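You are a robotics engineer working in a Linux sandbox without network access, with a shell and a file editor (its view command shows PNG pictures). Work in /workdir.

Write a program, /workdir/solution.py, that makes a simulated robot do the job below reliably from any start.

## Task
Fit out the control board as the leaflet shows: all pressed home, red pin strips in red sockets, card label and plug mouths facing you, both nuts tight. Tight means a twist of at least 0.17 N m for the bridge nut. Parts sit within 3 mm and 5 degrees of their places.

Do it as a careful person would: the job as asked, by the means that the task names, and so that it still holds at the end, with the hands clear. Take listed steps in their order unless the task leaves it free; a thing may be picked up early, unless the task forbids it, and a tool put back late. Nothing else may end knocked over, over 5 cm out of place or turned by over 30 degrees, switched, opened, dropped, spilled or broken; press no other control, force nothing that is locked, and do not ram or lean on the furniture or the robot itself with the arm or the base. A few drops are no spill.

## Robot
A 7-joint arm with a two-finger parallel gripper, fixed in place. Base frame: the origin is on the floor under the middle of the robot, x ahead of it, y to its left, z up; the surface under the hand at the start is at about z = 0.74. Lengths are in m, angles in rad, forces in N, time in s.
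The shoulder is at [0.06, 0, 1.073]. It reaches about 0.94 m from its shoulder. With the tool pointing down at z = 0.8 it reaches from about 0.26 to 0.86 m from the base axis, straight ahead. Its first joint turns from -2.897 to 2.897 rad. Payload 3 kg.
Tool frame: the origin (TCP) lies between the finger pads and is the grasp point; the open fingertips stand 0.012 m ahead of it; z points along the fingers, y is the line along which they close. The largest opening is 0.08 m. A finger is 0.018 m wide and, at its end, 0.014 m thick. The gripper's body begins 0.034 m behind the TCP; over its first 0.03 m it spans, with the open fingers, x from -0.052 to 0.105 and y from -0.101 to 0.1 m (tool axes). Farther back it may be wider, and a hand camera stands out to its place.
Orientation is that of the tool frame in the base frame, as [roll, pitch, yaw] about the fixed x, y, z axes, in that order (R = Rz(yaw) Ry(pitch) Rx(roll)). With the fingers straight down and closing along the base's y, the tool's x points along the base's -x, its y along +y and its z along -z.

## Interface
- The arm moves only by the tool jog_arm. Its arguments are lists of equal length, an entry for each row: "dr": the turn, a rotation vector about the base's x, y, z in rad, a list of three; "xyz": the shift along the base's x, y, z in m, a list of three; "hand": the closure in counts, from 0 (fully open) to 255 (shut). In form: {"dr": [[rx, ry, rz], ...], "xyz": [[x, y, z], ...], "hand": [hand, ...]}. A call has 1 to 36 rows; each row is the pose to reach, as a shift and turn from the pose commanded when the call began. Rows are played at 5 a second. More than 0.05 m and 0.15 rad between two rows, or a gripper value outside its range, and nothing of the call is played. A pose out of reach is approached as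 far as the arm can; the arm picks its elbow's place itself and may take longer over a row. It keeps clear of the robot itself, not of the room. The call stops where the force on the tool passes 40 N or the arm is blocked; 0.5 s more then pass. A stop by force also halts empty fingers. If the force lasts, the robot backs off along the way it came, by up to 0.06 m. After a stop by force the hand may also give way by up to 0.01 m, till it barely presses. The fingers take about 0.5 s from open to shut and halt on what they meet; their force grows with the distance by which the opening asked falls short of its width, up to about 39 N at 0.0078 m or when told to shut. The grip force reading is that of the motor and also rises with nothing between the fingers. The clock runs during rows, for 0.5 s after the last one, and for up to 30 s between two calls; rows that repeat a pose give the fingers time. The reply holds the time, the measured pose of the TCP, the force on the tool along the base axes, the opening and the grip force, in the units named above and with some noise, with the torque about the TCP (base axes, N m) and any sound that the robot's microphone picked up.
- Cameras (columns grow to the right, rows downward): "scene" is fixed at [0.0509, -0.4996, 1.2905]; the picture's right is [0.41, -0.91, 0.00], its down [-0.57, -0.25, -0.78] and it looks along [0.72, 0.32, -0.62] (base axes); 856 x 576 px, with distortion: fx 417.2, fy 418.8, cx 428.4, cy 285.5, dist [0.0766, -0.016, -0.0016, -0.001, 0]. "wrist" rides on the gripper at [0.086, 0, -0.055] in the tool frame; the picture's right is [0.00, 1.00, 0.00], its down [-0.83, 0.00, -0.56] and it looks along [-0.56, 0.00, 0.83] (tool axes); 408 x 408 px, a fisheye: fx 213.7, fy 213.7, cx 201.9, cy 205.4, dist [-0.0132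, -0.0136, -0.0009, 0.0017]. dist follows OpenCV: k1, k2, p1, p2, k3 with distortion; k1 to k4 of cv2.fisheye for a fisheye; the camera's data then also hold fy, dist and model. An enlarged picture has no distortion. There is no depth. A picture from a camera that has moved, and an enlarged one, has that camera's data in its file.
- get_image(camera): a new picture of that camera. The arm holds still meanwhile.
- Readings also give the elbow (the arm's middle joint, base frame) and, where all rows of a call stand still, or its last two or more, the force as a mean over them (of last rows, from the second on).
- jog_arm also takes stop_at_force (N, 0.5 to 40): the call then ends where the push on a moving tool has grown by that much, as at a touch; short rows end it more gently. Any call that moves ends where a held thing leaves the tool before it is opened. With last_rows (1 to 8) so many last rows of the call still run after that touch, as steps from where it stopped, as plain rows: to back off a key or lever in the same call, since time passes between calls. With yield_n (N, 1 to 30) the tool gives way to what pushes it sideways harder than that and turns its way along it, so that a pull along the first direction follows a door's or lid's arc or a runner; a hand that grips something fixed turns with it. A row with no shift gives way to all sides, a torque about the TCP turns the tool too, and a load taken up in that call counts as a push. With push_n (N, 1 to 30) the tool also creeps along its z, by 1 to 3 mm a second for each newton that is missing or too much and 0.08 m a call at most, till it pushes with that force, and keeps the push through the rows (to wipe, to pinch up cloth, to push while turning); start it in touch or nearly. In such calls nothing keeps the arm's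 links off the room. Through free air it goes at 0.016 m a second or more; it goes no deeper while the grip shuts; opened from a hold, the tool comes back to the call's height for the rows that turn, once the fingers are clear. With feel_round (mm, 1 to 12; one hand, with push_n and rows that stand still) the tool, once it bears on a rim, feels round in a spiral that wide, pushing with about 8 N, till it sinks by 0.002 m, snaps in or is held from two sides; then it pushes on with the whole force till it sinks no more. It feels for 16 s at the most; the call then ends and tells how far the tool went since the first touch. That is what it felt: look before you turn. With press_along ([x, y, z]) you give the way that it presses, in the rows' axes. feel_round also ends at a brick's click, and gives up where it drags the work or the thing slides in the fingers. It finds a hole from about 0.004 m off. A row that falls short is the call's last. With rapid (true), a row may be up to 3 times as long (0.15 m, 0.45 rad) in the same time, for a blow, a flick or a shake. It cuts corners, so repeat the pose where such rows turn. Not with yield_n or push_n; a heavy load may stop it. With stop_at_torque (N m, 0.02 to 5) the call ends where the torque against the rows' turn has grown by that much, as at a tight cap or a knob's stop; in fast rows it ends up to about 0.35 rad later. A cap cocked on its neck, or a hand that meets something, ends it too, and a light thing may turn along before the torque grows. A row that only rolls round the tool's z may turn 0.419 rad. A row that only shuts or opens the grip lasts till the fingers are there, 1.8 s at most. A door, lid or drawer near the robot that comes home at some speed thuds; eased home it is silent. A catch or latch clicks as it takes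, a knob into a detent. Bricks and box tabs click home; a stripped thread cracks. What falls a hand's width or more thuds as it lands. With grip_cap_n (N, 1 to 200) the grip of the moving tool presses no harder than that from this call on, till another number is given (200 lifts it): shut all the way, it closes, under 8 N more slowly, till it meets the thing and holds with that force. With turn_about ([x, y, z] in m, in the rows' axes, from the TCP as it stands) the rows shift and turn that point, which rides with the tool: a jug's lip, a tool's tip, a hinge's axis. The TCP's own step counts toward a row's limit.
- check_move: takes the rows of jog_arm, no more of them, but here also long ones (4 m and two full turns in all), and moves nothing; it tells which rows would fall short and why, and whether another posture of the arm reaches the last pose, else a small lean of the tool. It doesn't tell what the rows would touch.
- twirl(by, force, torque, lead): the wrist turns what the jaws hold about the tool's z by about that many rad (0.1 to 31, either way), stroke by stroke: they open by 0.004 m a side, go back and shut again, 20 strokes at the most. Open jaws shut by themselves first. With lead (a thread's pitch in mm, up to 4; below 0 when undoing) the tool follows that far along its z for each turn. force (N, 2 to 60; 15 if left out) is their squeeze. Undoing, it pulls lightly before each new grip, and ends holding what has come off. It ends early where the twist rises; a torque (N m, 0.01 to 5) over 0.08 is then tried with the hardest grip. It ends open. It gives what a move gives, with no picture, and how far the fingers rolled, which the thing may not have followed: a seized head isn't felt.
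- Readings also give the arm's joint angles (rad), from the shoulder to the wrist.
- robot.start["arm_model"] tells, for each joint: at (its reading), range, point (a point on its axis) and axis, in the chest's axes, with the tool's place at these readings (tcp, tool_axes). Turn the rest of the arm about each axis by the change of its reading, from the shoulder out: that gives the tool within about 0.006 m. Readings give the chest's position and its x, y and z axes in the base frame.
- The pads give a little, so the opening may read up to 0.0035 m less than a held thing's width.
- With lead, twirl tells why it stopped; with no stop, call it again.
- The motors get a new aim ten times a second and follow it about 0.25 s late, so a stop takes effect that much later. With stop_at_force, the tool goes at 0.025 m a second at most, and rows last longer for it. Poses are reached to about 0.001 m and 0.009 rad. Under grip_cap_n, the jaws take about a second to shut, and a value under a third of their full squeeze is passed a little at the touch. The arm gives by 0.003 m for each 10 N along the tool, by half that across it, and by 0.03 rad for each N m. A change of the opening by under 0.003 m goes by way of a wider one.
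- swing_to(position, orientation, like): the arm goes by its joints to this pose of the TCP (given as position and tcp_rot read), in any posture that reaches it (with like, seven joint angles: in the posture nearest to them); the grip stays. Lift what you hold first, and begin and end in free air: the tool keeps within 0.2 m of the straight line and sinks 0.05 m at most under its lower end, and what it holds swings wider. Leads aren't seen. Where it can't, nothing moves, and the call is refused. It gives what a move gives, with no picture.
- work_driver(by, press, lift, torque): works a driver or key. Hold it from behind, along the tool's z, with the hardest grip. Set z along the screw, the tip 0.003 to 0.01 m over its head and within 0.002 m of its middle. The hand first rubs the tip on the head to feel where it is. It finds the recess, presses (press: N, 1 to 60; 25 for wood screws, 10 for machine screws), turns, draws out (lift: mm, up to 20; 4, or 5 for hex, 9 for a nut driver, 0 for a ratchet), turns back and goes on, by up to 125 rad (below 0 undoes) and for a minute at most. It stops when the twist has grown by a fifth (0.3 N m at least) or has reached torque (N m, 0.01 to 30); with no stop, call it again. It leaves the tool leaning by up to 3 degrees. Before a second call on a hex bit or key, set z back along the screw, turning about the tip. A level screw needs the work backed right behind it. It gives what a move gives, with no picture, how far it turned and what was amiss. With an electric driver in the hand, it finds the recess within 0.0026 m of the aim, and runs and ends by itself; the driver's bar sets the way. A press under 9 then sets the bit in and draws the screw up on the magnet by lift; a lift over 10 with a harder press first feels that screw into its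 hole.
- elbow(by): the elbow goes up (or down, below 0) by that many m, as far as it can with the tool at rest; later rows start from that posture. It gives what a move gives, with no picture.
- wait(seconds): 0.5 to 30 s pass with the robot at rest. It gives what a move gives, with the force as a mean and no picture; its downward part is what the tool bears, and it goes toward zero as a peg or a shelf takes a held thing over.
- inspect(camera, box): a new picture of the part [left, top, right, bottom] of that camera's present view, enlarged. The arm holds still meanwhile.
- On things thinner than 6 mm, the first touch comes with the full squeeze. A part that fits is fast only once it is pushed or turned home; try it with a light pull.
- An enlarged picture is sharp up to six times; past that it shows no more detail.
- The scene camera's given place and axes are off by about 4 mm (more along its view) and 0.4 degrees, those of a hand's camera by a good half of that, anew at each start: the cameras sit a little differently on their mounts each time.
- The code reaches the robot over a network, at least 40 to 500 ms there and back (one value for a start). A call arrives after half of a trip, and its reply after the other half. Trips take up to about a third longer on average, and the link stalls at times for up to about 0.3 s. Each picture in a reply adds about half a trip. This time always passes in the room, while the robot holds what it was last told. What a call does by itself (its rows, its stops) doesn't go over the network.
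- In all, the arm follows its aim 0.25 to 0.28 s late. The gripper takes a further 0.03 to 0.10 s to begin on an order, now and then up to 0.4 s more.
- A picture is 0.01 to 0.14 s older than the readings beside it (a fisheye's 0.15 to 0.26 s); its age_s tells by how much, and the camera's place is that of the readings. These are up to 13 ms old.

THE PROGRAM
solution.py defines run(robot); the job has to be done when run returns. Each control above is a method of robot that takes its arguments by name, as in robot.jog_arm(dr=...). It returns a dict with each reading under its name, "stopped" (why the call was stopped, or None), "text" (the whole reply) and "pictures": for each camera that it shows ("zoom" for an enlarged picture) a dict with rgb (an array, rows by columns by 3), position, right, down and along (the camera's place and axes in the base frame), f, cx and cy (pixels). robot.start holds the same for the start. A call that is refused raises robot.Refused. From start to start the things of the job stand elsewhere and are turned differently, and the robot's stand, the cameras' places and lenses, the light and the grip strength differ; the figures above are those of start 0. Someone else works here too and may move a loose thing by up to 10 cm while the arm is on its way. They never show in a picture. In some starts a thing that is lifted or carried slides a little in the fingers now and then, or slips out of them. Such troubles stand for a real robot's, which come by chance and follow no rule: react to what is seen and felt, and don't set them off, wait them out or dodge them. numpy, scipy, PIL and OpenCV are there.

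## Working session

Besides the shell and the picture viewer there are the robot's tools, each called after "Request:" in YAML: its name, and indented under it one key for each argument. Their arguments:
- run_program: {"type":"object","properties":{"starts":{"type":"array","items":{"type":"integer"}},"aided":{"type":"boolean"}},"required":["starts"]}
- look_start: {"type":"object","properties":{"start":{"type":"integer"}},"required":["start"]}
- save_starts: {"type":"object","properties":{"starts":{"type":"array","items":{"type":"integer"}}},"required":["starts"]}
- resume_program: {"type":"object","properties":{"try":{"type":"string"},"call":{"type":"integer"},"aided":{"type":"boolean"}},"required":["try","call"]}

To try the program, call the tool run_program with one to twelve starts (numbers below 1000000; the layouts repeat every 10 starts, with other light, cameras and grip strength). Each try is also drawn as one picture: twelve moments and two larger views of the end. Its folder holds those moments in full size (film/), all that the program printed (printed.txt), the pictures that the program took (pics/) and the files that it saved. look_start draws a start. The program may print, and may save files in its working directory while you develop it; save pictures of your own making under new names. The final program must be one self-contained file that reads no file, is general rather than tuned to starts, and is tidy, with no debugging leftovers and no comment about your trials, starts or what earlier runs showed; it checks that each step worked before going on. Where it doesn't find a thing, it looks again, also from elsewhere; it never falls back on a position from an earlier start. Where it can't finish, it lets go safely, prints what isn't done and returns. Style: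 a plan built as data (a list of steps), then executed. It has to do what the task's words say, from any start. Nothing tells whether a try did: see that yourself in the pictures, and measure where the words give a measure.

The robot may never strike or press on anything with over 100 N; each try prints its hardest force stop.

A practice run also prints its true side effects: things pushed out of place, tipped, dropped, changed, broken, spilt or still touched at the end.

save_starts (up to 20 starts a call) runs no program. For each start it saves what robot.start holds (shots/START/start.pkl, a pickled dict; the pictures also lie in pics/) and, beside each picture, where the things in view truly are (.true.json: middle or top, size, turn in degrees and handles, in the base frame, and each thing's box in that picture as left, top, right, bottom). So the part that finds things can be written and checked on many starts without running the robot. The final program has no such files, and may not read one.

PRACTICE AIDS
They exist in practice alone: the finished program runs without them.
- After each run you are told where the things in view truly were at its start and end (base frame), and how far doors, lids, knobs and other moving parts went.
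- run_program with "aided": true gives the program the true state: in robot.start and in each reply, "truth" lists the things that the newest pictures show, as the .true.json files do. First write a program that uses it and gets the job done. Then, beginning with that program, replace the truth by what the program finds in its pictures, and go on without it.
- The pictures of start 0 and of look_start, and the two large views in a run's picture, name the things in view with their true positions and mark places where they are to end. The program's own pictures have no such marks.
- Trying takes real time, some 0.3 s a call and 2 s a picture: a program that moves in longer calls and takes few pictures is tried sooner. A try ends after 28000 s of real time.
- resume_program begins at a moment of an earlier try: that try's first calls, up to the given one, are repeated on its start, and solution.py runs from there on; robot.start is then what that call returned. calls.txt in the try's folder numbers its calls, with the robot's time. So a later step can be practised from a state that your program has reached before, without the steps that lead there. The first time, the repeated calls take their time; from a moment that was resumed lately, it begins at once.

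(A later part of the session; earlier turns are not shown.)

```bash
cd /workdir; sed -n 1,272p src/10_geometry.py | grep -nE "^(def|class|[A-Z_, ]+ =|import|from)|^    def " ; echo; grep -nE "^(def|class|[A-Z_, ]+ =)|^    def " src/30_view.py src/40_survey.py
```

```text
6:import itertools
7:from contextlib import suppress
8:from dataclasses import dataclass, field
9:from functools import cached_property, lru_cache
11:import cv2
12:import numpy as np
13:from scipy import sparse
14:from scipy.optimize import differential_evolution
15:from scipy.spatial import ConvexHull
16:from scipy.spatial.transform import Rotation
20:MM = 0.001
21:UP = np.array([0.0, 0.0, 1.0])
22:SIDES = (-1, 1)
25:class Trouble(Exception):
31:def pose(R=None, p=(0, 0, 0)):
32:    T = np.eye(4)
39:def turn(axis, degrees):
47:def inverse(T):
51:def apply(T, points):
55:def shifted(T, by):
59:def turned(T, R, about):
63:def norm(v):
67:def unit(v):
71:def rotvec(R):
75:def rotmat(v):
79:def degrees_between(a, b):
83:def degrees_apart(A, B):
87:def least_turn(a, b):
91:def heading(v):
95:def bearing(degrees):
99:def wrapped(degrees, period=360):
103:def ramp(x, zero, one):
107:def blend(A, B, share):
108:    R = rotmat(share * rotvec(B[:3, :3] @ A[:3, :3].T)) @ A[:3, :3]
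114:COLOURS = ["blue", "purple", "red", "green", "yellow", "orange", "black", "white", "grey", "metal", "wood", "any"]
118:class Solid:
127:    def corners(self):
135:def box(colour, x, y, wide, deep, z0, z1, bevel=0.0):
140:def disc(colour, x, y, diameter, z0, z1):
146:def spaced(a, b, step):
151:def box_edges(solid, step):
166:def disc_edges(solid, step):
179:def surface(solid, step):
197:def shell(solid, step):
208:def blocked(points, eye, lo, hi):
223:class Shape:
226:    def __init__(self, solids, step):
250:    def cloud(self):
253:    def edges_seen(self, eye, among=True):
267:    def skin_seen(self, eye, among=True):

src/30_view.py:5:WOOD_TINT = np.array([0.21, -0.38])
src/30_view.py:6:LOG_LEVELS = np.log(np.arange(256, dtype=np.float32) + 25)
src/30_view.py:9:def sample(image, at):
src/30_view.py:14:def tints(rgb):
src/30_view.py:20:def colour_maps(rgb, cast, usual):
src/30_view.py:26:    def hued(start, end, least):
src/30_view.py:40:def camera_pose(picture):
src/30_view.py:45:class Camera:
src/30_view.py:48:    def __init__(self, picture, tool):
src/30_view.py:55:    def box(self, tool, point, radius):
src/30_view.py:63:    def undistorted(self, picture, f=200, size=560):
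src/30_view.py:69:class View:
src/30_view.py:72:    def __init__(self, picture, camera, opening):
src/30_view.py:79:    def correct(self):
src/30_view.py:86:    def soft(self):
src/30_view.py:89:    def colours(self, points):
src/30_view.py:93:    def pixels(self, points):
src/30_view.py:97:    def rays(self, pixels):
src/30_view.py:101:    def on_plane(self, pixels, z):
src/30_view.py:105:    def scale(self, point):
src/30_view.py:109:    def inside(self, points, border=3):
src/30_view.py:113:    def shows(self, points, screens=()):
src/30_view.py:121:    def edge_offsets(self, uv, normal, spread):
src/30_view.py:132:    def edge_match(self, uv, normal, slack):
src/30_view.py:141:def hand_screen(opening):
src/30_view.py:152:ROUGH = np.array([1.8, 1.6, 1.4, 1.2, 1.0, 0.8, 0.6, 0.45]) * MM
src/30_view.py:153:FINE = np.array([0.6, 0.45, 0.35, 0.25, 0.2, 0.15]) * MM
src/30_view.py:154:FREE = np.array([0.3, 0.3, 0.3, 0.01, 0.01, 0.01])
src/30_view.py:155:UPRIGHT = np.array([1e-6, 1e-6, 0.3, 0.01, 0.01, 0.01])
src/30_view.py:156:ON_TABLE = np.array([1e-6, 1e-6, 0.3, 0.02, 0.02, 1e-7])
src/30_view.py:157:SEATED = np.array([0.1, 0.1, 0.01, 1e-4, 1e-4, 0.003])
src/30_view.py:160:def outline(shape, T, view, screens=()):
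src/30_view.py:175:def edge_terms(shape, T, view, spread, screens=()):
src/30_view.py:185:def stepped(T, about, step):
src/30_view.py:189:def fit(shape, T, views, spreads, give=FREE, axes=np.eye(3), screens=(), anchor=None):
src/30_view.py:200:            J = np.c_[np.cross(points - middle, rate), rate]
src/30_view.py:202:        T = stepped(T, middle, np.linalg.solve(normal, pull))
src/30_view.py:206:def fit_camera(camera, shape, T, views, spreads):
src/30_view.py:215:            J = np.c_[np.cross(points - middle, rate), rate, -np.cross(q, a), -a, (a * q)[:, :2].sum(1)]
src/30_view.py:224:EDGE_PAR, AREA_WORTH = 0.45, 0.5
src/30_view.py:228:class Match:
src/30_view.py:239:    def fair(self):
src/30_view.py:243:    def good(self):
src/30_view.py:247:def match(shape, T, views, screens=()):
src/30_view.py:269:CELL, SPAN, SHIFT, BINS, SPINS = 1.2 * MM, 19, 9, 8, 30
src/30_view.py:270:SIDE = 2 * SPAN + 1
src/30_view.py:271:SHIFTS = np.array([s for s in itertools.product(range(-SHIFT, SHIFT + 1), repeat=2) if sum(s) % 2 == 0 and np.hypot(*s) < SHIFT + 1])
src/30_view.py:274:def sphere(n):
src/30_view.py:279:def facing(along):
src/30_view.py:285:LOOKS = np.array([facing(d) for d in sphere(220)])
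src/30_view.py:286:ATTITUDES = np.array([look @ turn("z", 360 * k / SPINS) for look in LOOKS for k in range(SPINS)])
src/30_view.py:289:def nearest_attitude(frames):
src/30_view.py:295:def thinned(weight, n):
src/30_view.py:300:class Sketches:
src/30_view.py:303:    def __init__(self, shape, edges=56, faces=40):
src/30_view.py:324:class Patch:
src/30_view.py:327:    def __init__(self, view, point):
src/30_view.py:354:    def area(self, colour):
src/30_view.py:358:    def rate(self, sketches):
src/30_view.py:365:def alike(kind, A, B, degrees):
src/30_view.py:372:def guesses(kind, patches, floor, count):
src/30_view.py:380:        R = least_turn(turns[k, :, 2], UP) @ turns[k] if k == upright else turns[k]
src/30_view.py:394:def reversed_pose(T):
src/30_view.py:398:def polished(shape, T, views, screens, give=FREE):
src/30_view.py:406:def best_match(kind, starts, views, screens, bonus=lambda T: 0):
src/30_view.py:408:    def either_way(T):
src/40_survey.py:5:PLAN_CELL, PLAN_CORNER, PLAN_SIZE = 3 * MM, np.array([0.15, -0.84]), (330, 560)
src/40_survey.py:8:def colour_cast(views):
src/40_survey.py:15:def colour_plan(views, height):
src/40_survey.py:28:def plan_cells(points):
src/40_survey.py:32:def table_outline(plan):
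src/40_survey.py:40:def rectangle(x0, x1, y0, y1):
src/40_survey.py:44:def best_rectangle(mask, inner, outer, yaws):
src/40_survey.py:62:def find_fixtures(plan, table, views, tiles, level):
src/40_survey.py:66:    def place(mask, wide, deep, yaws, kinds, quarters):
src/40_survey.py:73:        T = shifted(T, level * UP)
src/40_survey.py:90:    T = shifted(T, (level + 7 * MM) * UP) @ pose(turn("x", -LEAFLET_LEAN))
src/40_survey.py:91:    T = fit(LEAFLET.shape, T, views + tiles, np.r_[4 * ROUGH, ROUGH[3:]], ON_TABLE)
src/40_survey.py:96:def foot_of(leaflet, level):
src/40_survey.py:97:    T = leaflet.T @ pose(turn("x", LEAFLET_LEAN))
src/40_survey.py:101:def find_bridge(views, things, level):
src/40_survey.py:112:    T = shifted(T, (level + 11 * MM) * UP)
src/40_survey.py:118:def silhouette(view, points):
src/40_survey.py:122:def strays(view, things, table, level):
src/40_survey.py:137:    def kernel(mm):
src/40_survey.py:140:    def opened(mask, mm):
src/40_survey.py:173:def inset_in(corners, points):
```

```bash
cd /workdir; sed -n 140,268p src/30_view.py; sed -n 362,422p src/30_view.py; sed -n 205,272p src/10_geometry.py
```

```text
def hand_screen(opening):
    """The boxes of the hand that can hide something from its camera, a little enlarged."""
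    boxes = [(PALM.lo, PALM.hi + 2 * MM)]
    for solid, side in itertools.product(FINGER, SIDES):
        ends = (np.array([solid.lo - 0.5 * MM, solid.hi + MM]) + [0, opening / 2, 0]) * [1, side, 1]
        boxes.append((ends.min(0), ends.max(0)))
    return tuple(np.array(boxes).transpose(1, 0, 2))


# ---------------------------------------------------------------- fitting shapes to pictures

ROUGH = np.array([1.8, 1.6, 1.4, 1.2, 1.0, 0.8, 0.6, 0.45]) * MM
FINE = np.array([0.6, 0.45, 0.35, 0.25, 0.2, 0.15]) * MM
FREE = np.array([0.3, 0.3, 0.3, 0.01, 0.01, 0.01])
UPRIGHT = np.array([1e-6, 1e-6, 0.3, 0.01, 0.01, 0.01])
ON_TABLE = np.array([1e-6, 1e-6, 0.3, 0.02, 0.02, 1e-7])
SEATED = np.array([0.1, 0.1, 0.01, 1e-4, 1e-4, 0.003])


def outline(shape, T, view, screens=()):
    """Visible edge samples: world points, pixels, picture normals, pixels moved per metre, and worth."""
    index, local, worth = shape.edges_seen(apply(inverse(T), view.eye), view.inside(apply(T, shape.edge)))
    points = apply(T, local)
    seen = view.shows(points, screens)
    index, points = index[seen], points[seen]
    uv = view.pixels(points)
    along = unit(view.pixels(points + 1e-4 * shape.tangent[index] @ T[:3, :3].T) - uv)
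    normal = along[:, ::-1] * [-1, 1]
    depth = (points - view.eye) @ view.frame[:3, 2]
    lean = -(normal * (uv - view.centre)).sum(1) / view.f
    rate = np.c_[normal, lean] @ view.frame[:3, :3].T * (view.f / depth)[:, None]
    return points, uv, normal, rate, worth[seen]


def edge_terms(shape, T, view, spread, screens=()):
    """Linearised edge errors: points, pixels per metre, offsets in pixels and robust weights."""
    points, uv, normal, rate, worth = outline(shape, T, view, screens)
    if not len(points):
        return points, rate, np.zeros(0), np.zeros(0)
    spread = max(1.2, spread * view.scale(points.mean(0)))
    offset, clear = view.edge_offsets(uv, normal, spread)
    return points, rate, offset, worth * clear / (1 + (offset / (1.2 * spread)) ** 2)


def stepped(T, about, step):
    return shifted(turned(T, rotmat(step[:3]), about), step[3:6])


def fit(shape, T, views, spreads, give=FREE, axes=np.eye(3), screens=(), anchor=None):
    """Move a shape onto the edges in the views. Springs tie it to the anchor: give is their play in turn and shift."""
    anchor = T if anchor is None else anchor
    frame = np.kron(np.eye(2), axes)
    spring = frame @ np.diag(1 / np.asarray(give) ** 2) @ frame.T
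    for spread in spreads:
        middle = apply(T, shape.middle)
        stretch = np.r_[rotvec(T[:3, :3] @ anchor[:3, :3].T), middle - apply(anchor, shape.middle)]
        normal, pull = spring.copy(), -spring @ stretch
        for view in views:
            points, rate, offset, weight = edge_terms(shape, T, view, spread, screens)
            J = np.c_[np.cross(points - middle, rate), rate]
            normal, pull = normal + J.T @ (J * weight[:, None]), pull + J.T @ (weight * offset)
        T = stepped(T, middle, np.linalg.solve(normal, pull))
    return T


def fit_camera(camera, shape, T, views, spreads):
    """Fit the camera's mounting errors along with the place of a shape that stands on the table."""
    spring = np.diag(1 / np.r_[ON_TABLE, [0.003] * 3, [0.002] * 3, 0.003] ** 2)
    for spread in spreads:
        middle = apply(T, shape.middle)
        normal, pull = spring.copy(), -spring @ np.r_[np.zeros(6), camera.error]
        for view in views:
            points, rate, offset, weight = edge_terms(shape, T, view, spread)
            q, a = (points - view.eye) @ view.frame[:3, :3], rate @ view.frame[:3, :3]
            J = np.c_[np.cross(points - middle, rate), rate, -np.cross(q, a), -a, (a * q)[:, :2].sum(1)]
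            normal, pull = normal + J.T @ (J * weight[:, None]), pull + J.T @ (weight * offset)
        step = np.linalg.solve(normal, pull)
        T, camera.error = stepped(T, middle, step[:6]), camera.error + step[6:]
        for view in views:
            view.correct()
    return T


EDGE_PAR, AREA_WORTH = 0.45, 0.5


@dataclass
class Match:
    """How well a shape at a pose agrees with some views."""
    T: np.ndarray
    score: float    # grows with all that it explains, in mm of edge
    edges: float    # share of its edges that were found
    colour: float   # share of its faces that have the right colour
    length: float   # mm of edge that were in view
    views: int
    lead: float = np.inf    # of its score over that of the pose turned back to front

    @property
    def fair(self):
        return self.edges > 0.45 and self.colour > 0.4 and self.score > 12 * self.views

    @property
    def good(self):
        return self.fair and self.edges > 0.75 and self.length > 60 and self.lead > 20


def match(shape, T, views, screens=()):
    length = found = area = right = 1e-9
    for view in views:
        points, uv, normal, _, worth = outline(shape, T, view, screens)
        if not len(points):
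            continue
        worth = worth * shape.step / MM
        length += worth.sum()
        found += worth @ view.edge_match(uv, normal, max(0.7, 0.25 * MM * view.scale(points.mean(0))))
        skin = apply(T, shape.skin)
        telling = view.inside(skin) & (shape.skin_colour != COLOURS.index("any"))
        index, size = shape.skin_seen(apply(inverse(T), view.eye), telling)
        seen = view.shows(skin[index], screens)
        index, size = index[seen], size[seen] / MM ** 2
        area += size.sum()
        right += size @ view.colours(skin[index])[np.arange(len(index)), shape.skin_colour[index]] / 255
    score = found - EDGE_PAR * length + AREA_WORTH * (right - area / 2)
    return Match(T, score, found / length, right / area, length, len(views))


# ---------------------------------------------------------------- searching for a part in any attitude

        return scores.max(1), unit(at - self.eye)


def alike(kind, A, B, degrees):
    """Whether two attitudes of a kind differ by less than that, front and back being taken as the same."""
    if kind.round:
        return degrees_between(A[:3, 2], B[:3, 2]) < degrees
    return min(degrees_apart(A, B), degrees_apart(A, B[:3, :3] * [-1, -1, 1])) < degrees


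def guesses(kind, patches, floor, count):
    """A kind's likeliest upright pose and a few others, with their scores; floor is the height that it may rest on."""
    rated = [patch.rate(kind.sketches) for patch in patches]
    turns = patches[0].axes @ ATTITUDES.transpose(0, 2, 1)
    picks = [nearest_attitude(turns.transpose(0, 2, 1) @ patch.axes) for patch in patches]
    total = sum(scores[pick] + 15 * (turns[:, 2, 2] > 0.97) for (scores, _), pick in zip(rated, picks))
    found, upright = [], np.argmax(total - 1e3 * (turns[:, 2, 2] < 0.97))
    for k in [upright, *np.argsort(-total)[:400]]:
        R = least_turn(turns[k, :, 2], UP) @ turns[k] if k == upright else turns[k]
        if any(alike(kind, R, T, 22) for T, _ in found):
            continue
        height = floor - ((kind.shape.corners - kind.shape.middle) @ R[2]).min()
        normal, pull = 0.05 * np.outer(UP, UP), 0.05 * height * UP
        for patch, (_, rays), pick in zip(patches, rated, picks):
            across = np.eye(3) - np.outer(rays[pick[k]], rays[pick[k]])
            normal, pull = normal + across, pull + across @ patch.eye
        found.append((pose(R, np.linalg.solve(normal, pull) - R @ kind.shape.middle), total[k]))
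        if len(found) > count:
            break
    return found


def reversed_pose(T):
    return T @ pose(turn("z", 180))


def polished(shape, T, views, screens, give=FREE):
    for _ in range(4):
        before, T = T, fit(shape, T, views, np.r_[ROUGH[4:], FINE], give, screens=screens)
        if norm(apply(T, shape.corners) - apply(before, shape.corners)).max() < 0.25 * MM:
            break
    return T


def best_match(kind, starts, views, screens, bonus=lambda T: 0):
    """Refine each starting pose and keep the one that explains the views best, the right way round."""
    def either_way(T):
        poses = (T, reversed_pose(T)) if kind.handed else (T,)
        best, *others = sorted((match(kind.shape, P, views, screens) for P in poses), key=lambda m: -m.score)
        best.lead = best.score - others[0].score if others else np.inf
        best.score += bonus(T)
        return best

    rough = sorted((either_way(fit(kind.shape, T, views, ROUGH, screens=screens)) for T in starts),
                   key=lambda m: -m.score)
    close = [m for m in rough[:2] if m.score > 0.6 * rough[0].score > 0 and m.edges > 0.3]
    best = max([either_way(polished(kind.shape, m.T, views, screens)) for m in close] or rough, key=lambda m: m.score)
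    if close and best.T[2, 2] > 0.96:
        level = turned(best.T, least_turn(best.T[:3, 2], UP), apply(best.T, kind.shape.middle))
        best = max(best, either_way(polished(kind.shape, level, views, screens, UPRIGHT)), key=lambda m: m.score)
    return best
    return points


def blocked(points, eye, lo, hi):
    """Which points are hidden from the eye by one of the boxes lo..hi."""
    if not len(points) or not len(lo):
        return np.zeros(len(points), bool)
    ray = eye - points
    rate = (1 / np.where(np.abs(ray) < 1e-9, 1e-9, ray)).astype(np.float32)
    start = points.astype(np.float32)
    enter, leave = np.zeros((len(points), len(lo)), np.float32), np.ones((len(points), len(lo)), np.float32)
    for k in range(3):
        a = (lo[:, k].astype(np.float32) - start[:, k, None]) * rate[:, k, None]
        b = (hi[:, k].astype(np.float32) - start[:, k, None]) * rate[:, k, None]
        enter, leave = np.maximum(enter, np.minimum(a, b)), np.minimum(leave, np.maximum(a, b))
    return (enter < leave).any(axis=1)


class Shape:
    """Solids in one frame, with sample points on their edges and faces."""

    def __init__(self, solids, step):
        self.solids, self.step = solids, step
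        self.corners = np.vstack([s.corners for s in solids])
        self.middle = (self.corners.min(0) + self.corners.max(0)) / 2
        self.radius = norm(self.corners - self.middle).max()
        thick = [s for s in solids if (s.hi - s.lo > 0.5 * MM).all()]
        inset = [np.r_[(s.hi - s.lo)[:2] * 0.146, 0] if s.round else np.full(3, 0.3 * s.bevel) for s in thick]
        inset = np.array(inset) + 0.05 * MM
        self.core = np.array([s.lo for s in thick]) + inset, np.array([s.hi for s in thick]) - inset
        edges = [list((disc_edges if s.round else box_edges)(s, step)) for s in solids]
        owner = np.repeat(np.arange(len(solids)), [len(e) for e in edges])
        self.edge, self.tangent, self.normal_a, self.normal_b = np.array(sum(edges, [])).transpose(1, 0, 2)
        self.bevel = np.array([s.bevel for s in solids])[owner, None]
        self.smooth = (self.normal_a * self.normal_b).sum(1) > 0.5
        self.fine = np.array([np.sort(s.hi - s.lo)[1] < MM for s in solids])[owner]
        faces = [list(surface(s, 1.3 * step)) for s in solids]
        self.skin_colour = np.repeat([COLOURS.index(s.colour) for s in solids], [len(f) for f in faces])
        self.skin, self.skin_area = np.array(sum(faces, [])).transpose(1, 0, 2)
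        for k, solid in enumerate(solids):
            if (solid.hi - solid.lo).min() < 0.5 * MM:
                under = ((self.skin > solid.lo - 0.2 * MM) & (self.skin < solid.hi + 0.2 * MM)).all(1)
                self.skin_colour[under] = COLOURS.index(solid.colour)

    @cached_property
    def cloud(self):
        return np.vstack([shell(s, self.step) for s in self.solids])

    def edges_seen(self, eye, among=True):
        """The edge samples that show from the eye (in the shape's frame): indices, places and worth."""
        ray = eye - self.edge
        a, b = (self.normal_a * ray).sum(1) > 0, (self.normal_b * ray).sum(1) > 0
        index = np.flatnonzero(np.where(self.smooth, a != b, a | b) & among)
        crease = unit(self.normal_a[index] + self.normal_b[index])
        across = np.cross(self.tangent[index], unit(ray[index]))
        side = unit(across) * np.sign((across * crease).sum(1))[:, None]
        rim = (a != b)[index]
        points = self.edge[index] + self.bevel[index] * np.where(rim[:, None], side, crease)
        worth = norm(across) * np.where(rim, 1, 0.6) * np.where(self.fine[index], 0.4, 1)
        clear = ~blocked(points, eye, *self.core)
        return index[clear], points[clear], worth[clear]

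    def skin_seen(self, eye, among=True):
        """The face samples that show from the eye: indices and the areas that they cover in its view."""
        area = (self.skin_area * unit(eye - self.skin)).sum(1)
        index = np.flatnonzero((area > 0.12 * norm(self.skin_area)) & among)
        index = index[~blocked(self.skin[index] + 0.1 * MM * unit(self.skin_area[index]), eye, *self.core)]
        return index, area[index]
```

```bash
cd /workdir; cat /tmp/calls.py /tmp/tw.py; grep -h " load " runs/031_start*/log.txt | cut -c1-170 | awk 'NR%3==0' | head -70
```

```text
import sys, pickle, numpy as np
from scipy.spatial.transform import Rotation
def pickles(f):
    out=[]
    with open(f,'rb') as h:
        while True:
            try: out.append(pickle.load(h))
            except EOFError: return out
C=pickles('/workdir/runs/%s/calls.pkl'%sys.argv[1]); a,b=float(sys.argv[2]),float(sys.argv[3]); name=sys.argv[4] if len(sys.argv)>4 else None
for i,c in enumerate(C):
    if 'clock' in c and a<=c['clock']<=b:
        n,k=c['call']; o={x:y for x,y in k.items() if x not in('xyz','dr','hand','press_along','box','camera','like','orientation','position')}
        s='%d %.1f %s'%(i+1,c['clock'],n[:5])
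        if 'xyz' in k: s+=' n%d d%s r%.0f h%d'%(k['xyz'][0],np.round(np.array(k['xyz'][1])*1000,1),np.degrees(np.linalg.norm(k['dr'][1])),k['hand'][1])
        s+=' '+' '.join('%s=%s'%(x[:6],y) for x,y in o.items())
        if 'position' in c: s+=' -> %s %s F%s o%.1f g%.0f'%(np.round(np.array(c['position'])*1000-[0,0,740],1),np.round(np.degrees(c['tcp_rot'])).astype(int),c.get('mean force',c['ft_force']),c['opening']*1000,c.get('gripper_force',0))
        s+=' '+str(c.get('heard') or '')+' '+str(c.get('stopped') or '')[:60]
        if name:
            for t in c.get('truth') or ():
                if name in t['name'] and np.linalg.norm(np.array(t['centre'][:2])-c['position'][:2])<float(sys.argv[5] if len(sys.argv)>5 else .06): s+=' |%s y%.0f t%.0f'%(np.round(np.array(t['centre'])*1000-[0,0,740],1),t['yaw'],t['tilt'])
        print(s.replace('  ',' ').replace('  ',' '))
import sys, pickle, numpy as np
def pickles(f):
    out=[]
    with open(f,'rb') as h:
        while True:
            try: out.append(pickle.load(h))
            except EOFError: return out
for d in sys.argv[1:]:
    C=pickles('/workdir/runs/%s/calls.pkl'%d); print('##',d); first=True
    for i,c in enumerate(C):
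        if c['call'][0]=='twirl':
            if first and len(sys.argv)==2: print(c['text'][:1500]); print(c.keys()); first=False
            T=c.get('truth') or ()
            n=[t for t in T if 'nut' in t['name'] and np.linalg.norm(np.array(t['centre'][:2])-c['position'][:2])<.02]; b=[t for t in T if t['name']=='control board']
            print(i+1,'%.0f'%c['clock'],np.round(np.array(c['position'])*1000-[0,0,740],1),np.round(np.degrees(c['tcp_rot'])).astype(int),'roll %.1f'%c['fingers rolled'],c['strokes'],'o%.0f'%(c['opening']*1000),[(np.round(np.array(t['centre'])*1000-[0,0,740],1).tolist(),t['yaw']) for t in n+b],str(c['stopped'])[:30],[ (k,v) for k,v in c.items() if 'twist' in k or 'torque' in k])
 496.8  90.6 p94  load s39 e0.47 c0.84 l157 dinf [-0.01  0.   -3.54] ADOPTED TRUE blue stepper d d[-0.2  0.1 -8.6] dyaw -0 tilt 1/0 z[25. 48.]
1149.0 241.4 p166  load s117 e0.92 c0.82 l167 dinf [-0.   -0.    1.11]  TRUE gold stepper d d[1.1 0.1 0.3] dyaw 0 tilt 1/0 z[32. 54.]
1456.3 268.2 p184  load s121 e0.90 c0.99 l132 dinf [-0.    0.    1.09]  TRUE blue fuse d[ 0.5 -0.8  0.6] dyaw -0 tilt 0/0 z[25. 44.]
1720.1 289.3 p203  load s15 e0.95 c0.66 l21 dinf [-0.    0.    0.65]  TRUE yellow fuse d[ 0.1  0.5 -0.5] dyaw 0 tilt 2/0 z[31. 51.]
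2081.5 314.0 p248  load s80 e0.88 c0.85 l71 dinf [-0.   -0.    0.79]  TRUE terminal plug d[0.3 0.5 0.3] dyaw -1 tilt 0/0 z[32. 56.]
2285.7 327.9 p257  load s76 e0.82 c0.84 l94 dinf [ 0.   -0.    0.94]  TRUE radio module d[0.  0.4 0.9] dyaw 0 tilt 0/0 z[34. 50.]
2590.1 376.8 p297  load s107 e0.85 c0.86 l85 dinf [-0.    0.    0.53]  TRUE blue stepper d d[ 32.6   0.  -52. ] dyaw 0 tilt 0/0 z[14. 36.]
 422.4  82.8 p85  load s119 e0.93 c0.96 l154 dinf [0.   0.   0.12]  TRUE blue stepper d d[-0.3  0.3 -0.1] dyaw 0 tilt 0/0 z[33. 56.]
 616.6  89.1 p95  load s138 e0.96 c0.98 l159 dinf [-0.    0.   -0.37]  TRUE blue stepper d d[-1.1 -0.2  0.1] dyaw -0 tilt 0/0 z[33. 55.]
1010.6 209.2 p113  load s16 e0.75 c0.37 l75 dinf [ 0.   -0.14 28.1 ] ADOPTED TRUE red fuse d[-0.  -0.3  0.7] dyaw 1 tilt 3/0 z[24. 44.]
1705.0 278.7 p212  load s51 e0.93 c0.83 l71 dinf [0.   0.   2.82] ADOPTED TRUE red fuse d[ 0.5 -0.1 -0.2] dyaw -0 tilt 2/0 z[22. 42.]
2096.7 312.9 p235  load s111 e0.87 c1.00 l114 dinf [-0.   -0.01  0.18]  TRUE yellow fuse d[-0.1 -0.2  0. ] dyaw 180 tilt 3/3 z[24. 43.]
2297.9 320.5 p249  load s83 e0.79 c0.92 l71 dinf [-0.    0.    0.24]  TRUE terminal plug d[0.3 0.1 0.1] dyaw 0 tilt 1/0 z[32. 56.]
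2774.2 374.8 p308  load s291 e0.96 c0.86 l194 dinf [-0.    0.    0.68]  TRUE plug-in relay d[ 44.2 207.9 -28.6] dyaw 25 tilt 0/0 z[ 0. 30.]
3047.3 383.4 p328  load s39 e0.86 c0.57 l57 dinf [ 0.   -0.   -0.55]  TRUE plug-in relay d[-0.6 -0.2 -0.1] dyaw 180 tilt 1/0 z[33. 63.]
3449.9 402.5 p350  load s77 e0.82 c0.72 l85 dinf [0.   0.   0.24]  TRUE gold stepper d d[-30.6  -1.1 -54. ] dyaw -0 tilt 0/0 z[14. 36.]
 608.0 105.4 p111  load s113 e0.84 c0.98 l165 dinf [0.   0.   0.29]  TRUE blue stepper d d[0.  0.5 0.1] dyaw -0 tilt 1/0 z[33. 55.]
1765.7 381.0 p428  load s96 e0.81 c0.94 l111 dinf [0.   0.   0.59]  TRUE red fuse d[-0.  -0.7  0.2] dyaw -0 tilt 0/0 z[25. 44.]
2087.2 418.7 p471  load s21 e0.80 c0.84 l21 dinf [ 0.   -0.    0.34]  TRUE blue fuse d[0.4 0.4 0. ] dyaw 180 tilt 1/0 z[33. 52.]
2261.3 430.9 p481  load s107 e0.91 c0.97 l71 dinf [0.  0.  0.2]  TRUE terminal plug d[0.1 0.1 0.1] dyaw 1 tilt 0/0 z[33. 56.]
2497.5 446.5 p495  load s36 e0.53 c0.79 l58 dinf [0. 0. 0.]  TRUE gold stepper d d[-19.5  87.1 -26.7] dyaw 0 tilt 1/0 z[14. 36.]
2690.9 463.9 p508  load s79 e0.85 c0.85 l91 dinf [-0.   -0.    0.35]  TRUE radio module d[-0.1  0.3  0.2] dyaw -0 tilt 0/0 z[34. 51.]
2948.5 487.6 p528  load s121 e0.89 c0.90 l95 dinf [-0.    0.    0.33]  TRUE blue stepper d d[ 30.5   0.6 -54.3] dyaw -0 tilt 0/0 z[14. 36.]
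 477.6 103.9 p111  load s104 e0.82 c0.97 l168 dinf [-0.   0.   1.2]  TRUE blue stepper d d[ 0.  -0.2  0.6] dyaw -1 tilt 1/0 z[32. 55.]
 873.3 132.2 p132  load s104 e0.94 c0.71 l168 dinf [-0.01  0.    1.3 ]  TRUE gold stepper d d[0.3 0.1 0.3] dyaw 0 tilt 0/0 z[32. 55.]
1218.2 165.5 p172  load s27 e0.94 c0.95 l22 dinf [-0.    0.    0.93]  TRUE red fuse d[ 0.4 -0.6  0.1] dyaw 180 tilt 0/0 z[32. 51.]
1572.7 206.0 p195  load s75 e0.65 c0.88 l116 dinf [ 0.   -0.    0.52]  TRUE yellow fuse d[ 0.4  1.3 -0.3] dyaw 0 tilt 1/0 z[25. 44.]
1713.2 212.6 p203  load s83 e0.66 c0.96 l76 dinf [ 0.    0.   -0.22]  TRUE terminal plug d[ 1.4 -0.1 -2. ] dyaw 0 tilt 1/0 z[32. 55.]
2031.7 221.6 p229  load s94 e0.86 c0.96 l71 dinf [0.   0.   1.46]  TRUE terminal plug d[ 1.2 -0.5  0.3] dyaw -1 tilt 0/0 z[33. 56.]
2425.9 247.3 p260  load s83 e0.86 c0.85 l95 dinf [0.  0.  0.8]  TRUE radio module d[0.1 0.3 0.4] dyaw -0 tilt 0/0 z[33. 49.]
2680.7 277.2 p278  load s92 e0.83 c0.80 l85 dinf [-0.    0.    0.54]  TRUE blue stepper d d[ 30.7   0.6 -54.1] dyaw 0 tilt 0/0 z[14. 36.]
 435.6 103.2 p100  load s125 e0.91 c1.00 l148 dinf [0.   0.   0.37]  TRUE blue stepper d d[ 0.6 -0.1 -0.1] dyaw -1 tilt 1/0 z[32. 54.]
 818.7 166.5 p140  load s126 e0.94 c0.96 l164 dinf [ 0.   -0.    0.14]  TRUE gold stepper d d[-0.9  0.2  0.1] dyaw -0 tilt 0/0 z[33. 56.]
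1272.6 220.5 p212  load s18 e0.81 c0.84 l21 dinf [-0.   0.   0.1]  TRUE red fuse d[-0.6  0.3  0.7] dyaw 180 tilt 1/0 z[32. 51.]
1896.9 286.7 p273  load s111 e0.90 c0.99 l107 dinf [0.   0.01 0.21]  TRUE yellow fuse d[ 0.6  0.9 -0.5] dyaw -0 tilt 1/3 z[24. 43.]
2239.1 314.2 p322  load s108 e0.90 c0.97 l71 dinf [0.   0.   0.62]  TRUE terminal plug d[ 0.2 -0.1  0.3] dyaw -0 tilt 0/0 z[33. 57.]
2452.0 329.5 p337  load s38 e0.92 c1.00 l53 dinf [0.   0.   0.05]  TRUE gold stepper d d[-12.8  42.  -26.6] dyaw 1 tilt 1/0 z[14. 36.]
2800.4 356.1 p365  load s848 e0.85 c0.93 l314 dinf [ 0.   -0.    0.21]  TRUE fan bridge d[0.7 0.4 0.4] dyaw -180 tilt 0/0 z[73. 87.]
 356.0 118.4 p111  load s123 e0.87 c0.94 l178 dinf [ 0.   -0.   -0.03]  TRUE blue stepper d d[-0.3 -0.3  0. ] dyaw -0 tilt 0/0 z[34. 56.]
 721.5 150.4 p174  load s117 e0.85 c0.99 l149 dinf [-0.    0.    0.83]  TRUE blue stepper d d[-0.1  0.2 -0. ] dyaw 0 tilt 1/0 z[34. 57.]
1055.2 182.5 p216  load s127 e0.93 c1.00 l130 dinf [-0.    0.    0.85]  TRUE red fuse d[-0.2 -0.7  0.7] dyaw -0 tilt 1/0 z[24. 43.]
1308.4 199.8 p230  load s11 e0.89 c0.52 l23 dinf [-0.    0.   -0.87]  TRUE blue fuse d[-1.   0.3 -0.2] dyaw -180 tilt 1/0 z[30. 49.]
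1615.6 225.7 p250  load s82 e0.92 c0.84 l71 dinf [-0.    0.   -0.18]  TRUE terminal plug d[-0.   0.5  0.1] dyaw 0 tilt 0/0 z[33. 56.]
1877.4 235.6 p264  load s49 e0.95 c0.81 l31 dinf [-0.   0.   0.7]  TRUE gold stepper d d[-18.5  84.9 -24.5] dyaw -0 tilt 1/0 z[14. 36.]
2160.2 263.5 p308  load s81 e0.94 c0.67 l88 dinf [0.   0.   0.57]  TRUE plug-in relay d[0.2 0.5 0.2] dyaw 180 tilt 0/0 z[31. 61.]
2674.5 296.6 p331  load s78 e0.85 c0.70 l96 dinf [-0.    0.    0.66]  TRUE gold stepper d d[-15.5  27.2 -53.6] dyaw -61 tilt 0/0 z[14. 36.]
 425.8 106.8 p99  load s124 e0.92 c0.95 l154 dinf [-0.    0.    0.12]  TRUE blue stepper d d[-0.3  0.4  0.4] dyaw -0 tilt 1/0 z[33. 55.]
 636.4 115.1 p111  load s102 e0.93 c0.70 l162 dinf [-0.    0.   -0.37]  TRUE gold stepper d d[-0.6  0.7 -0.6] dyaw -0 tilt 0/0 z[32. 55.]
1126.9 186.0 p173  load s114 e0.88 c0.93 l125 dinf [-0.    0.04  0.77]  TRUE blue fuse d[-0.7  1.5 -0.3] dyaw -0 tilt 1/3 z[24. 43.]
1343.5 205.8 p189  load s19 e0.81 c0.78 l21 dinf [-0.    0.    0.22]  TRUE yellow fuse d[-0.2  0.5 -0.5] dyaw 180 tilt 0/0 z[32. 51.]
1554.8 214.2 p201  load s86 e0.84 c0.91 l71 dinf [-0.   -0.    0.13]  TRUE terminal plug d[ 0.2 -0.4  0.2] dyaw -0 tilt 1/0 z[33. 56.]
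1826.1 231.6 p222  load s82 e0.89 c0.84 l90 dinf [ 0.   -0.    0.46]  TRUE radio module d[-0.2  0.4  0.5] dyaw -0 tilt 0/0 z[32. 49.]
2055.5 260.3 p238  load s74 e0.82 c0.71 l86 dinf [-0.   0.   0.8]  TRUE blue stepper d d[ 30.2   0.5 -53.3] dyaw -0 tilt 0/0 z[14. 36.]
 397.3  92.0 p94  load s132 e0.95 c0.96 l170 dinf [-0.    0.   -1.39]  TRUE blue stepper d d[ 0.   0.4 -1.2] dyaw -1 tilt 0/0 z[31. 53.]
 584.7  99.5 p104  load s125 e0.93 c1.00 l155 dinf [-0.    0.    0.39]  TRUE blue stepper d d[-0.7 -0.3  1.3] dyaw -0 tilt 0/0 z[35. 57.]
 920.1 132.9 p140  load s27 e0.76 c0.70 l53 dinf [-0.    0.03  4.72] ADOPTED TRUE red fuse d[-0.1  0.9 -1.1] dyaw -0 tilt 1/0 z[22. 41.]
1525.9 206.1 p227  load s118 e0.92 c1.00 l114 dinf [-0.   -0.03  0.51]  TRUE red fuse d[-0.4  1.1  0.3] dyaw 180 tilt 3/3 z[23. 42.]
1909.8 244.2 p265  load s7 e0.59 c0.43 l75 dinf [-0.    0.08 29.14] ADOPTED TRUE blue fuse d[ 0.1  1.  -0.4] dyaw -180 tilt 1/0 z[24. 43.]
2848.4 378.7 p373  load s13 e0.67 c0.43 l74 dinf [-0.    0.15 19.43] ADOPTED TRUE yellow fuse d[ 0.2 -1.4 -0. ] dyaw 0 tilt 2/0 z[22. 41.]
3443.3 448.6 p460  load s88 e0.84 c0.93 l71 dinf [0.   0.   0.19]  TRUE terminal plug d[ 0.2 -0.   0.7] dyaw -0 tilt 0/0 z[33. 56.]
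3685.2 459.8 p474  load s65 e0.90 c0.88 l54 dinf [ 0.    0.   -0.08]  TRUE gold stepper d d[-16.9  86.  -25. ] dyaw -0 tilt 0/0 z[14. 36.]
```

```bash
cd /workdir; grep -H -E "ADOPTED|TROUBLE in check_load|held thing" runs/031_start*/log.txt | cut -c10-200; python /tmp/calls.py 031_start20 470 530 "blue step" 0.05 | cut -c1-230
```

```text
start20/log.txt: 496.8  90.6 p94  load s39 e0.47 c0.84 l157 dinf [-0.01  0.   -3.54] ADOPTED TRUE blue stepper d d[-0.2  0.1 -8.6] dyaw -0 tilt 1/0 z[25. 48.]
start20/log.txt: 663.3 112.1 p123    ! jog_arm thud stopped in row 26: the held thing left the tool; the commanded pose is now the measured one [-1.3, -4.7, -0.4]
start20/log.txt: 669.3 112.1 p123 TROUBLE in travel stopped in row 26: the held thing left the tool; the commanded pose is now the measured one
start20/log.txt: 669.3 112.1 p123 TROUBLE in set_down stopped in row 26: the held thing left the tool; the commanded pose is now the measured one s187 e0.95 c0.87 l286 dinf
start20/log.txt:2890.7 381.0 p303    ! jog_arm thud stopped in row 14: the held thing left the tool; the commanded pose is now the measured one [-0.7, 2.6, -2.2]
start20/log.txt:2894.3 381.0 p303 TROUBLE in travel stopped in row 14: the held thing left the tool; the commanded pose is now the measured one
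start20/log.txt:2894.3 381.0 p303 TROUBLE in slip_in stopped in row 14: the held thing left the tool; the commanded pose is now the measured one s108 e0.91 c0.77 l110 dinf
start21/log.txt:1010.6 209.2 p113  load s16 e0.75 c0.37 l75 dinf [ 0.   -0.14 28.1 ] ADOPTED TRUE red fuse d[-0.  -0.3  0.7] dyaw 1 tilt 3/0 z[24. 44.]
start21/log.txt:1020.4 209.3 p113    ! jog_arm thud stopped in row 25: the held thing left the tool; the commanded pose is now the measured one [-0.4, -1.3, -0.1]
start21/log.txt:1026.2 209.3 p113 TROUBLE in travel stopped in row 25: the held thing left the tool; the commanded pose is now the measured one
start21/log.txt:1026.2 209.3 p113 TROUBLE in set_down stopped in row 25: the held thing left the tool; the commanded pose is now the measured one s16 e0.75 c0.37 l75 dinf
start21/log.txt:1026.2 209.3 p113 TROUBLE in set_aside stopped in row 25: the held thing left the tool; the commanded pose is now the measured one s16 e0.75 c0.37 l75 dinf
start21/log.txt:1229.2 238.6 p154  load s56 e0.97 c0.86 l72 dinf [ 0.   -0.01  3.95] ADOPTED TRUE red fuse d[ 0.  -0.2 -0.1] dyaw -0 tilt 2/0 z[25. 44.]
start21/log.txt:1458.4 259.3 p182  load s34 e0.80 c0.83 l50 dinf [-0.    0.    3.37] ADOPTED TRUE red fuse d[-0.3 -0.1 -0.2] dyaw 180 tilt 1/0 z[24. 44.]
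start21/log.txt:1705.0 278.7 p212  load s51 e0.93 c0.83 l71 dinf [0.   0.   2.82] ADOPTED TRUE red fuse d[ 0.5 -0.1 -0.2] dyaw -0 tilt 2/0 z[22. 42.]
start24/log.txt:2558.1 453.5 p498  load s21 e0.61 c0.65 l95 dinf [-0.    0.    1.79] ADOPTED TRUE gold stepper d d[-12.2  41.5 -26.6] dyaw -0 tilt 1/0 z[14. 36.]
start25/log.txt: 312.0  80.9 p80    ! jog_arm thud stopped in row 7: the held thing left the tool; the commanded pose is now the measured one [1.3, -0.2, -1.4]
start25/log.txt: 314.0  80.9 p80 TROUBLE in travel stopped in row 7: the held thing left the tool; the commanded pose is now the measured one
start25/log.txt: 314.0  80.9 p80 TROUBLE in press_home stopped in row 7: the held thing left the tool; the commanded pose is now the measured one s189 e0.95 c0.97 l256 dinf
start25/log.txt:1694.6 212.3 p202  load s97 e0.84 c0.97 l76 dinf [-0.01  0.    1.73] ADOPTED TRUE terminal plug d[ 0.7 -0.3 -0.1] dyaw 0 tilt 1/0 z[34. 57.]
start29/log.txt: 791.0 107.8 p112    ! jog_arm  stopped in row 8: the held thing left the tool; the commanded pose is now the measured one [-0.3, -0.2, -1.3]
start29/log.txt: 793.4 107.8 p112 TROUBLE in travel stopped in row 8: the held thing left the tool; the commanded pose is now the measured one
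start29/log.txt: 793.4 107.8 p112 TROUBLE in set_down stopped in row 8: the held thing left the tool; the commanded pose is now the measured one s100 e0.93 c0.94 l129 dinf
start29/log.txt: 920.1 132.9 p140  load s27 e0.76 c0.70 l53 dinf [-0.    0.03  4.72] ADOPTED TRUE red fuse d[-0.1  0.9 -1.1] dyaw -0 tilt 1/0 z[22. 41.]
start29/log.txt:1134.2 156.1 p168  load s4 e0.57 c0.40 l74 dinf [ 0.   -0.03 21.77] ADOPTED TRUE red fuse d[-0.8  1.7 -1.6] dyaw -179 tilt 2/0 z[22. 41.]
start29/log.txt:1285.5 177.3 p196  load s10 e0.69 c0.44 l56 dinf [ 0.    0.06 10.93] ADOPTED TRUE red fuse d[ 0.1 -0.2 -0. ] dyaw -0 tilt 0/0 z[24. 43.]
start29/log.txt:1701.4 227.0 p237  load s18 e0.67 c0.61 l56 dinf [-0.000e+00 -1.000e-02  1.128e+01] ADOPTED TRUE blue fuse d[ 0.5  0.3 -0.5] dyaw 180 tilt 1/0 z[24. 44.]
start29/log.txt:1909.8 244.2 p265  load s7 e0.59 c0.43 l75 dinf [-0.    0.08 29.14] ADOPTED TRUE blue fuse d[ 0.1  1.  -0.4] dyaw -180 tilt 1/0 z[24. 43.]
start29/log.txt:2056.3 263.1 p293  load s35 e0.68 c0.84 l74 dinf [ 0.   -0.03  6.97] ADOPTED TRUE blue fuse d[-0.6 -0.1 -0.8] dyaw 179 tilt 1/0 z[22. 41.]
start29/log.txt:2138.9 263.3 p293    ! jog_arm  stopped in row 6: the held thing left the tool; the commanded pose is now the measured one [-0.9, 0.9, 0.6]
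start29/log.txt:2140.8 263.3 p293 TROUBLE in descend something is in the hand's way: stopped in row 6: the held thing left the tool; the commanded pose is now the measured one s35 e0.68 c0.84
start29/log.txt:2140.8 263.3 p293 TROUBLE in set_down something is in the hand's way: stopped in row 6: the held thing left the tool; the commanded pose is now the measured one s35 e0.68 c0.8
start29/log.txt:2140.8 263.3 p293 TROUBLE in set_aside something is in the hand's way: stopped in row 6: the held thing left the tool; the commanded pose is now the measured one s35 e0.68 c0.
start29/log.txt:2640.7 355.3 p345  load s24 e0.73 c0.66 l56 dinf [ 0.    0.02 11.14] ADOPTED TRUE yellow fuse d[-0.1 -0.3  0.3] dyaw 179 tilt 2/0 z[25. 44.]
start29/log.txt:2848.4 378.7 p373  load s13 e0.67 c0.43 l74 dinf [-0.    0.15 19.43] ADOPTED TRUE yellow fuse d[ 0.2 -1.4 -0. ] dyaw 0 tilt 2/0 z[22. 41.]
start29/log.txt:2993.2 402.3 p401  load s21 e0.67 c0.66 l56 dinf [ 0.   -0.02 12.01] ADOPTED TRUE yellow fuse d[ 0.   0.1 -0.4] dyaw 0 tilt 2/0 z[25. 44.]
start29/log.txt:3246.8 427.4 p432  load s9 e0.61 c0.50 l56 dinf [-0.   -0.08 11.75] ADOPTED TRUE yellow fuse d[-0.1 -0.3 -0.3] dyaw 0 tilt 2/0 z[23. 42.]
226 472.2 jog_a n8 d[ 0.  0. -117.7] r0 h174 -> [472.1 19.8 52.5] [-180 0 -28] F[0.07, -0.06, -0.25] o24.9 g0 |[473. 19. 11.] y152 t0
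228 474.4 jog_a n4 d[0. 0. 0.] r0 h174 -> [472.1 19.8 52.6] [-180 0 -28] F[0.08, -0.1, 0.25] o24.9 g0 |[473. 19. 11.] y152 t0
229 478.1 jog_a n14 d[ 0.4 -0.5 -29.8] r0 h174 stop_a=4 -> [473.1 19.2 22.4] [-180 0 -28] F[0.1, -0.09, -0.24] o24.9 g0 |[473. 19. 11.] y152 t0
230 479.7 jog_a n3 d[0. 0. 0.] r0 h255 -> [473.1 19.1 22.4] [-180 0 -28] F[0.11, 0.16, 0.06] o11.4 g29 |[473. 19. 11.] y152 t0
231 482.4 jog_a n9 d[ 0. 0. 12.] r0 h255 -> [473.3 18.8 34.2] [-180 0 -28] F[-0.08, -0.04, -0.1] o11.1 g29 |[473. 19. 17.] y152 t1
232 484.6 jog_a n7 d[ 0. 0. 18.] r0 h255 -> [473.2 18.1 51.1] [-180 0 -28] F[0.23, 0.04, -0.08] o11.1 g29 |[473. 18. 34.] y152 t1
233 490.5 jog_a n25 d[126.5 6. 117.8] r136 h255 -> [599.6 25.6 169.9] [-180 0 -164] F[0.3, 0.2, -0.2] o11.1 g29 |[600. 25. 152.] y16 t2
234 494.3 jog_a n15 d[94.9 4.5 0. ] r102 h255 -> [695.3 29.6 170.3] [-180 0 94] F[0.8, -0.1, -0.1] o11.1 g30 |[692. 59. 25.] y-86 t1 |[695. 30. 151.] y-86 t1
235 496.8 jog_a n8 d[ 0.  0. -115.4] r0 h255 -> [694. 29.8 55.7] [-180 0 94] F[0.44, -0.13, -0.33] o11.1 g29 |[692. 59. 25.] y-86 t1 |[694. 30. 36.] y-86 t1
237 499.3 jog_a n5 d[ 0.3 -0.4 -7.2] r0 h255 stop_a=4 -> [694.6 28.7 50. ] [-180 0 94] F[-2.2, 0.16, 5.04] o11.1 g29 stopped in row 5: the force on the tool changed by as much a |[692. 59. 25.] y-86 t1 |[695. 29. 31.] y-86 t1
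238 501.3 jog_a n6 d[0. 0. 0.] r0 h255 push_n=6 yield_=1 -> [694.4 28.8 49.7] [180 0 94] F[-0.43, -0.12, 5.19] o11.1 g29 |[692. 59. 25.] y-87 t1 |[695. 29. 31.] y-86 t1
239 505.0 jog_a n14 d[0. 0. 0.] r0 h255 push_n=18 yield_=1 -> [694.6 29.6 44. ] [180 0 94] F[-0.95, 0.8, 15.42] o11.1 g29 snap |[692. 59. 25.] y-87 t1 |[695. 29. 25.] y-86 t1
240 507.4 jog_a n8 d[0. 0. 0.] r0 h255 push_n=2 yield_=1 -> [694.6 29.6 44. ] [-180 0 94] F[1.53, 0.74, 4.08] o11.1 g30 |[692. 59. 25.] y-87 t1 |[695. 29. 25.] y-86 t1
241 509.1 jog_a n3 d[0. 0. 0.] r0 h196 -> [694.8 29.6 43.1] [-180 0 94] F[-0.18, -0.02, 0.67] o18.9 g0 |[692. 59. 25.] y-87 t1 |[695. 29. 25.] y-86 t1
242 511.9 jog_a n10 d[ 0. 0. 30.] r0 h196 -> [694. 29.4 73.1] [-180 0 94] F[-0.35, 0.04, -0.22] o18.9 g0 |[692. 59. 25.] y-87 t1 |[695. 29. 25.] y-86 t1
243 513.0 jog_a n1 d[ 0.4 -0.2 5.4] r0 h255 -> [694.6 28.5 78. ] [-180 0 94] F[-0.5, -0.4, -0.3] o0.0 g22 |[692. 59. 25.] y-87 t1 |[695. 29. 25.] y-86 t1
244 514.8 jog_a n5 d[ 0. 0. -20.] r0 h255 -> [695.1 29.9 58.1] [-180 0 94] F[0.3, -0.4, 0.1] o0.0 g23 |[692. 59. 25.] y-87 t1 |[695. 29. 25.] y-86 t1
245 517.5 jog_a n13 d[ 0. 0. -14.] r0 h255 stop_a=4 -> [695. 29.8 48.6] [-180 0 94] F[-0.4, -0.9, -1.0] o0.0 g23 stopped in row 9: the force on the tool changed by as much a |[692. 59. 25.] y-87 t1 |[695. 29. 25.] y-86 t1
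246 519.2 jog_a n4 d[0. 0. 0.] r0 h255 push_n=6 yield_=1 -> [694.9 29.7 48.6] [180 0 94] F[-0.8, -0.05, 5.17] o0.0 g22 |[692. 59. 25.] y-87 t1 |[695. 29. 25.] y-86 t1
247 522.0 jog_a n10 d[0. 0. 0.] r0 h255 push_n=18 yield_=1 -> [694.8 29.7 48.4] [180 0 94] F[-1.35, -0.01, 16.98] o0.0 g22 |[692. 59. 25.] y-87 t1 |[695. 29. 25.] y-86 t0
248 524.1 jog_a n6 d[0. 0. 0.] r0 h255 push_n=2 yield_=1 -> [692.8 29.5 48.5] [-180 0 94] F[1.31, -0.35, 4.58] o0.0 g22 |[692. 59. 25.] y-87 t1 |[694. 29. 25.] y-86 t1
249 526.9 jog_a n10 d[ 0. 0. 30.] r0 h255 -> [692.5 29.1 77.1] [-180 0 94] F[0.09, 0.02, 0.14] o0.0 g23 |[692. 59. 25.] y-87 t1 |[694. 29. 25.] y-86 t1
```

```bash
cd /workdir; python /tmp/tw.py 031_start28 031_start20 031_start27 031_start29 | cut -c1-220
```

```text
## 031_start28
1055 2124 [665.9 203.1  65.3] [-179    0   63] roll 19.4 7 o37 [([633.0, 94.0, 30.0], -86.0)] None []
1057 2193 [665.6 202.   61.1] [-180    0   73] roll 18.7 7 o37 [([633.0, 94.0, 30.0], -86.0)] None []
1059 2259 [666.7 203.   63.7] [180  -1  73] roll 15.7 6 o36 [([634.0, 94.0, 30.0], -86.0)] None []
1061 2320 [668.6 204.7  63.5] [180   0  73] roll 15.7 6 o37 [([634.0, 96.0, 30.0], -87.0)] None []
1063 2368 [668.9 204.9  63.2] [180   0 141] roll 8.2 5 o37 [([634.0, 97.0, 30.0], -87.0)] the twist at the wrist rose to []
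1112 2536 [678.9  -7.1  64.7] [-180   -1   43] roll 19.7 7 o37 [([634.0, 97.0, 30.0], -87.0)] None []
1114 2606 [679.4  -6.5  60.8] [-180    0   52] roll 18.7 7 o36 [([634.0, 97.0, 30.0], -87.0)] None []
1116 2672 [677.6  -8.5  64. ] [180  -1  51] roll 15.7 6 o36 [([634.0, 96.0, 30.0], -88.0)] None []
1118 2734 [676.6 -10.2  64. ] [180   0  50] roll 15.7 6 o37 [([634.0, 95.0, 30.0], -88.0)] None []
1120 2798 [675.2 -11.2  63.8] [-180    0   50] roll 15.7 6 o37 [([634.0, 94.0, 30.0], -89.0)] None []
1122 2858 [674.  -13.4  65.3] [-180    0   50] roll 12.6 7 o37 [([634.0, 93.0, 30.0], -90.0)] None []
## 031_start20
1143 2658 [689.7 119.6  65. ] [180   0  63] roll 16.2 6 o38 [([656.0, 12.0, 30.0], -87.0)] None []
1145 2719 [689.4 120.1  61.2] [-180    0   63] roll 15.7 6 o37 [([656.0, 12.0, 30.0], -86.0)] None []
1147 2782 [689.8 120.2  63.5] [-180    0  167] roll 11.8 6 o37 [([656.0, 12.0, 30.0], -87.0)] None []
1149 2845 [690.5 121.7  65.4] [-180    0 -171] roll 12.1 7 o37 [([657.0, 14.0, 30.0], -87.0)] the twist at the wrist rose to []
1328 3240 [701.6 -90.2  65.6] [-180   -1   43] roll 19.7 7 o37 [([656.0, 14.0, 30.0], -87.0)] None []
1330 3311 [702.  -89.7  61.8] [-180    0   42] roll 18.9 7 o36 [([656.0, 14.0, 30.0], -87.0)] None []
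1332 3355 [701.8 -90.4  63.5] [ 180    0 -177] roll 3.8 5 o37 [([657.0, 13.0, 30.0], -87.0)] the twist at the wrist rose to []
## 031_start27
1144 2411 [690.6  -4.4  64. ] [180   0  53] roll 18.2 7 o36 [([578.0, 9.0, 30.0], -166.0)] None []
1146 2472 [690.1  -4.7  64.2] [180   0  52] roll 15.7 6 o36 [([578.0, 9.0, 30.0], -166.0)] None []
1148 2535 [691.1  -4.6  63.3] [-180    0   51] roll 15.7 6 o36 [([578.0, 9.0, 30.0], -166.0)] None []
1150 2574 [690.7  -5.4  63.8] [180   0 137] roll 4.7 4 o37 [([579.0, 9.0, 30.0], -167.0)] the twist at the wrist rose to []
1213 2766 [485.4 -55.1  63.5] [-180    1   22] roll 16.6 6 o37 [([579.0, 8.0, 30.0], -166.0)] None []
1215 2829 [484.8 -56.1  61. ] [-180    0   31] roll 15.5 6 o37 [([579.0, 8.0, 30.0], -166.0)] None []
1217 2880 [484.7 -56.1  62.6] [180   0  83] roll 8.5 5 o37 [([578.0, 8.0, 30.0], -166.0)] the twist at the wrist rose to []
## 031_start29
```

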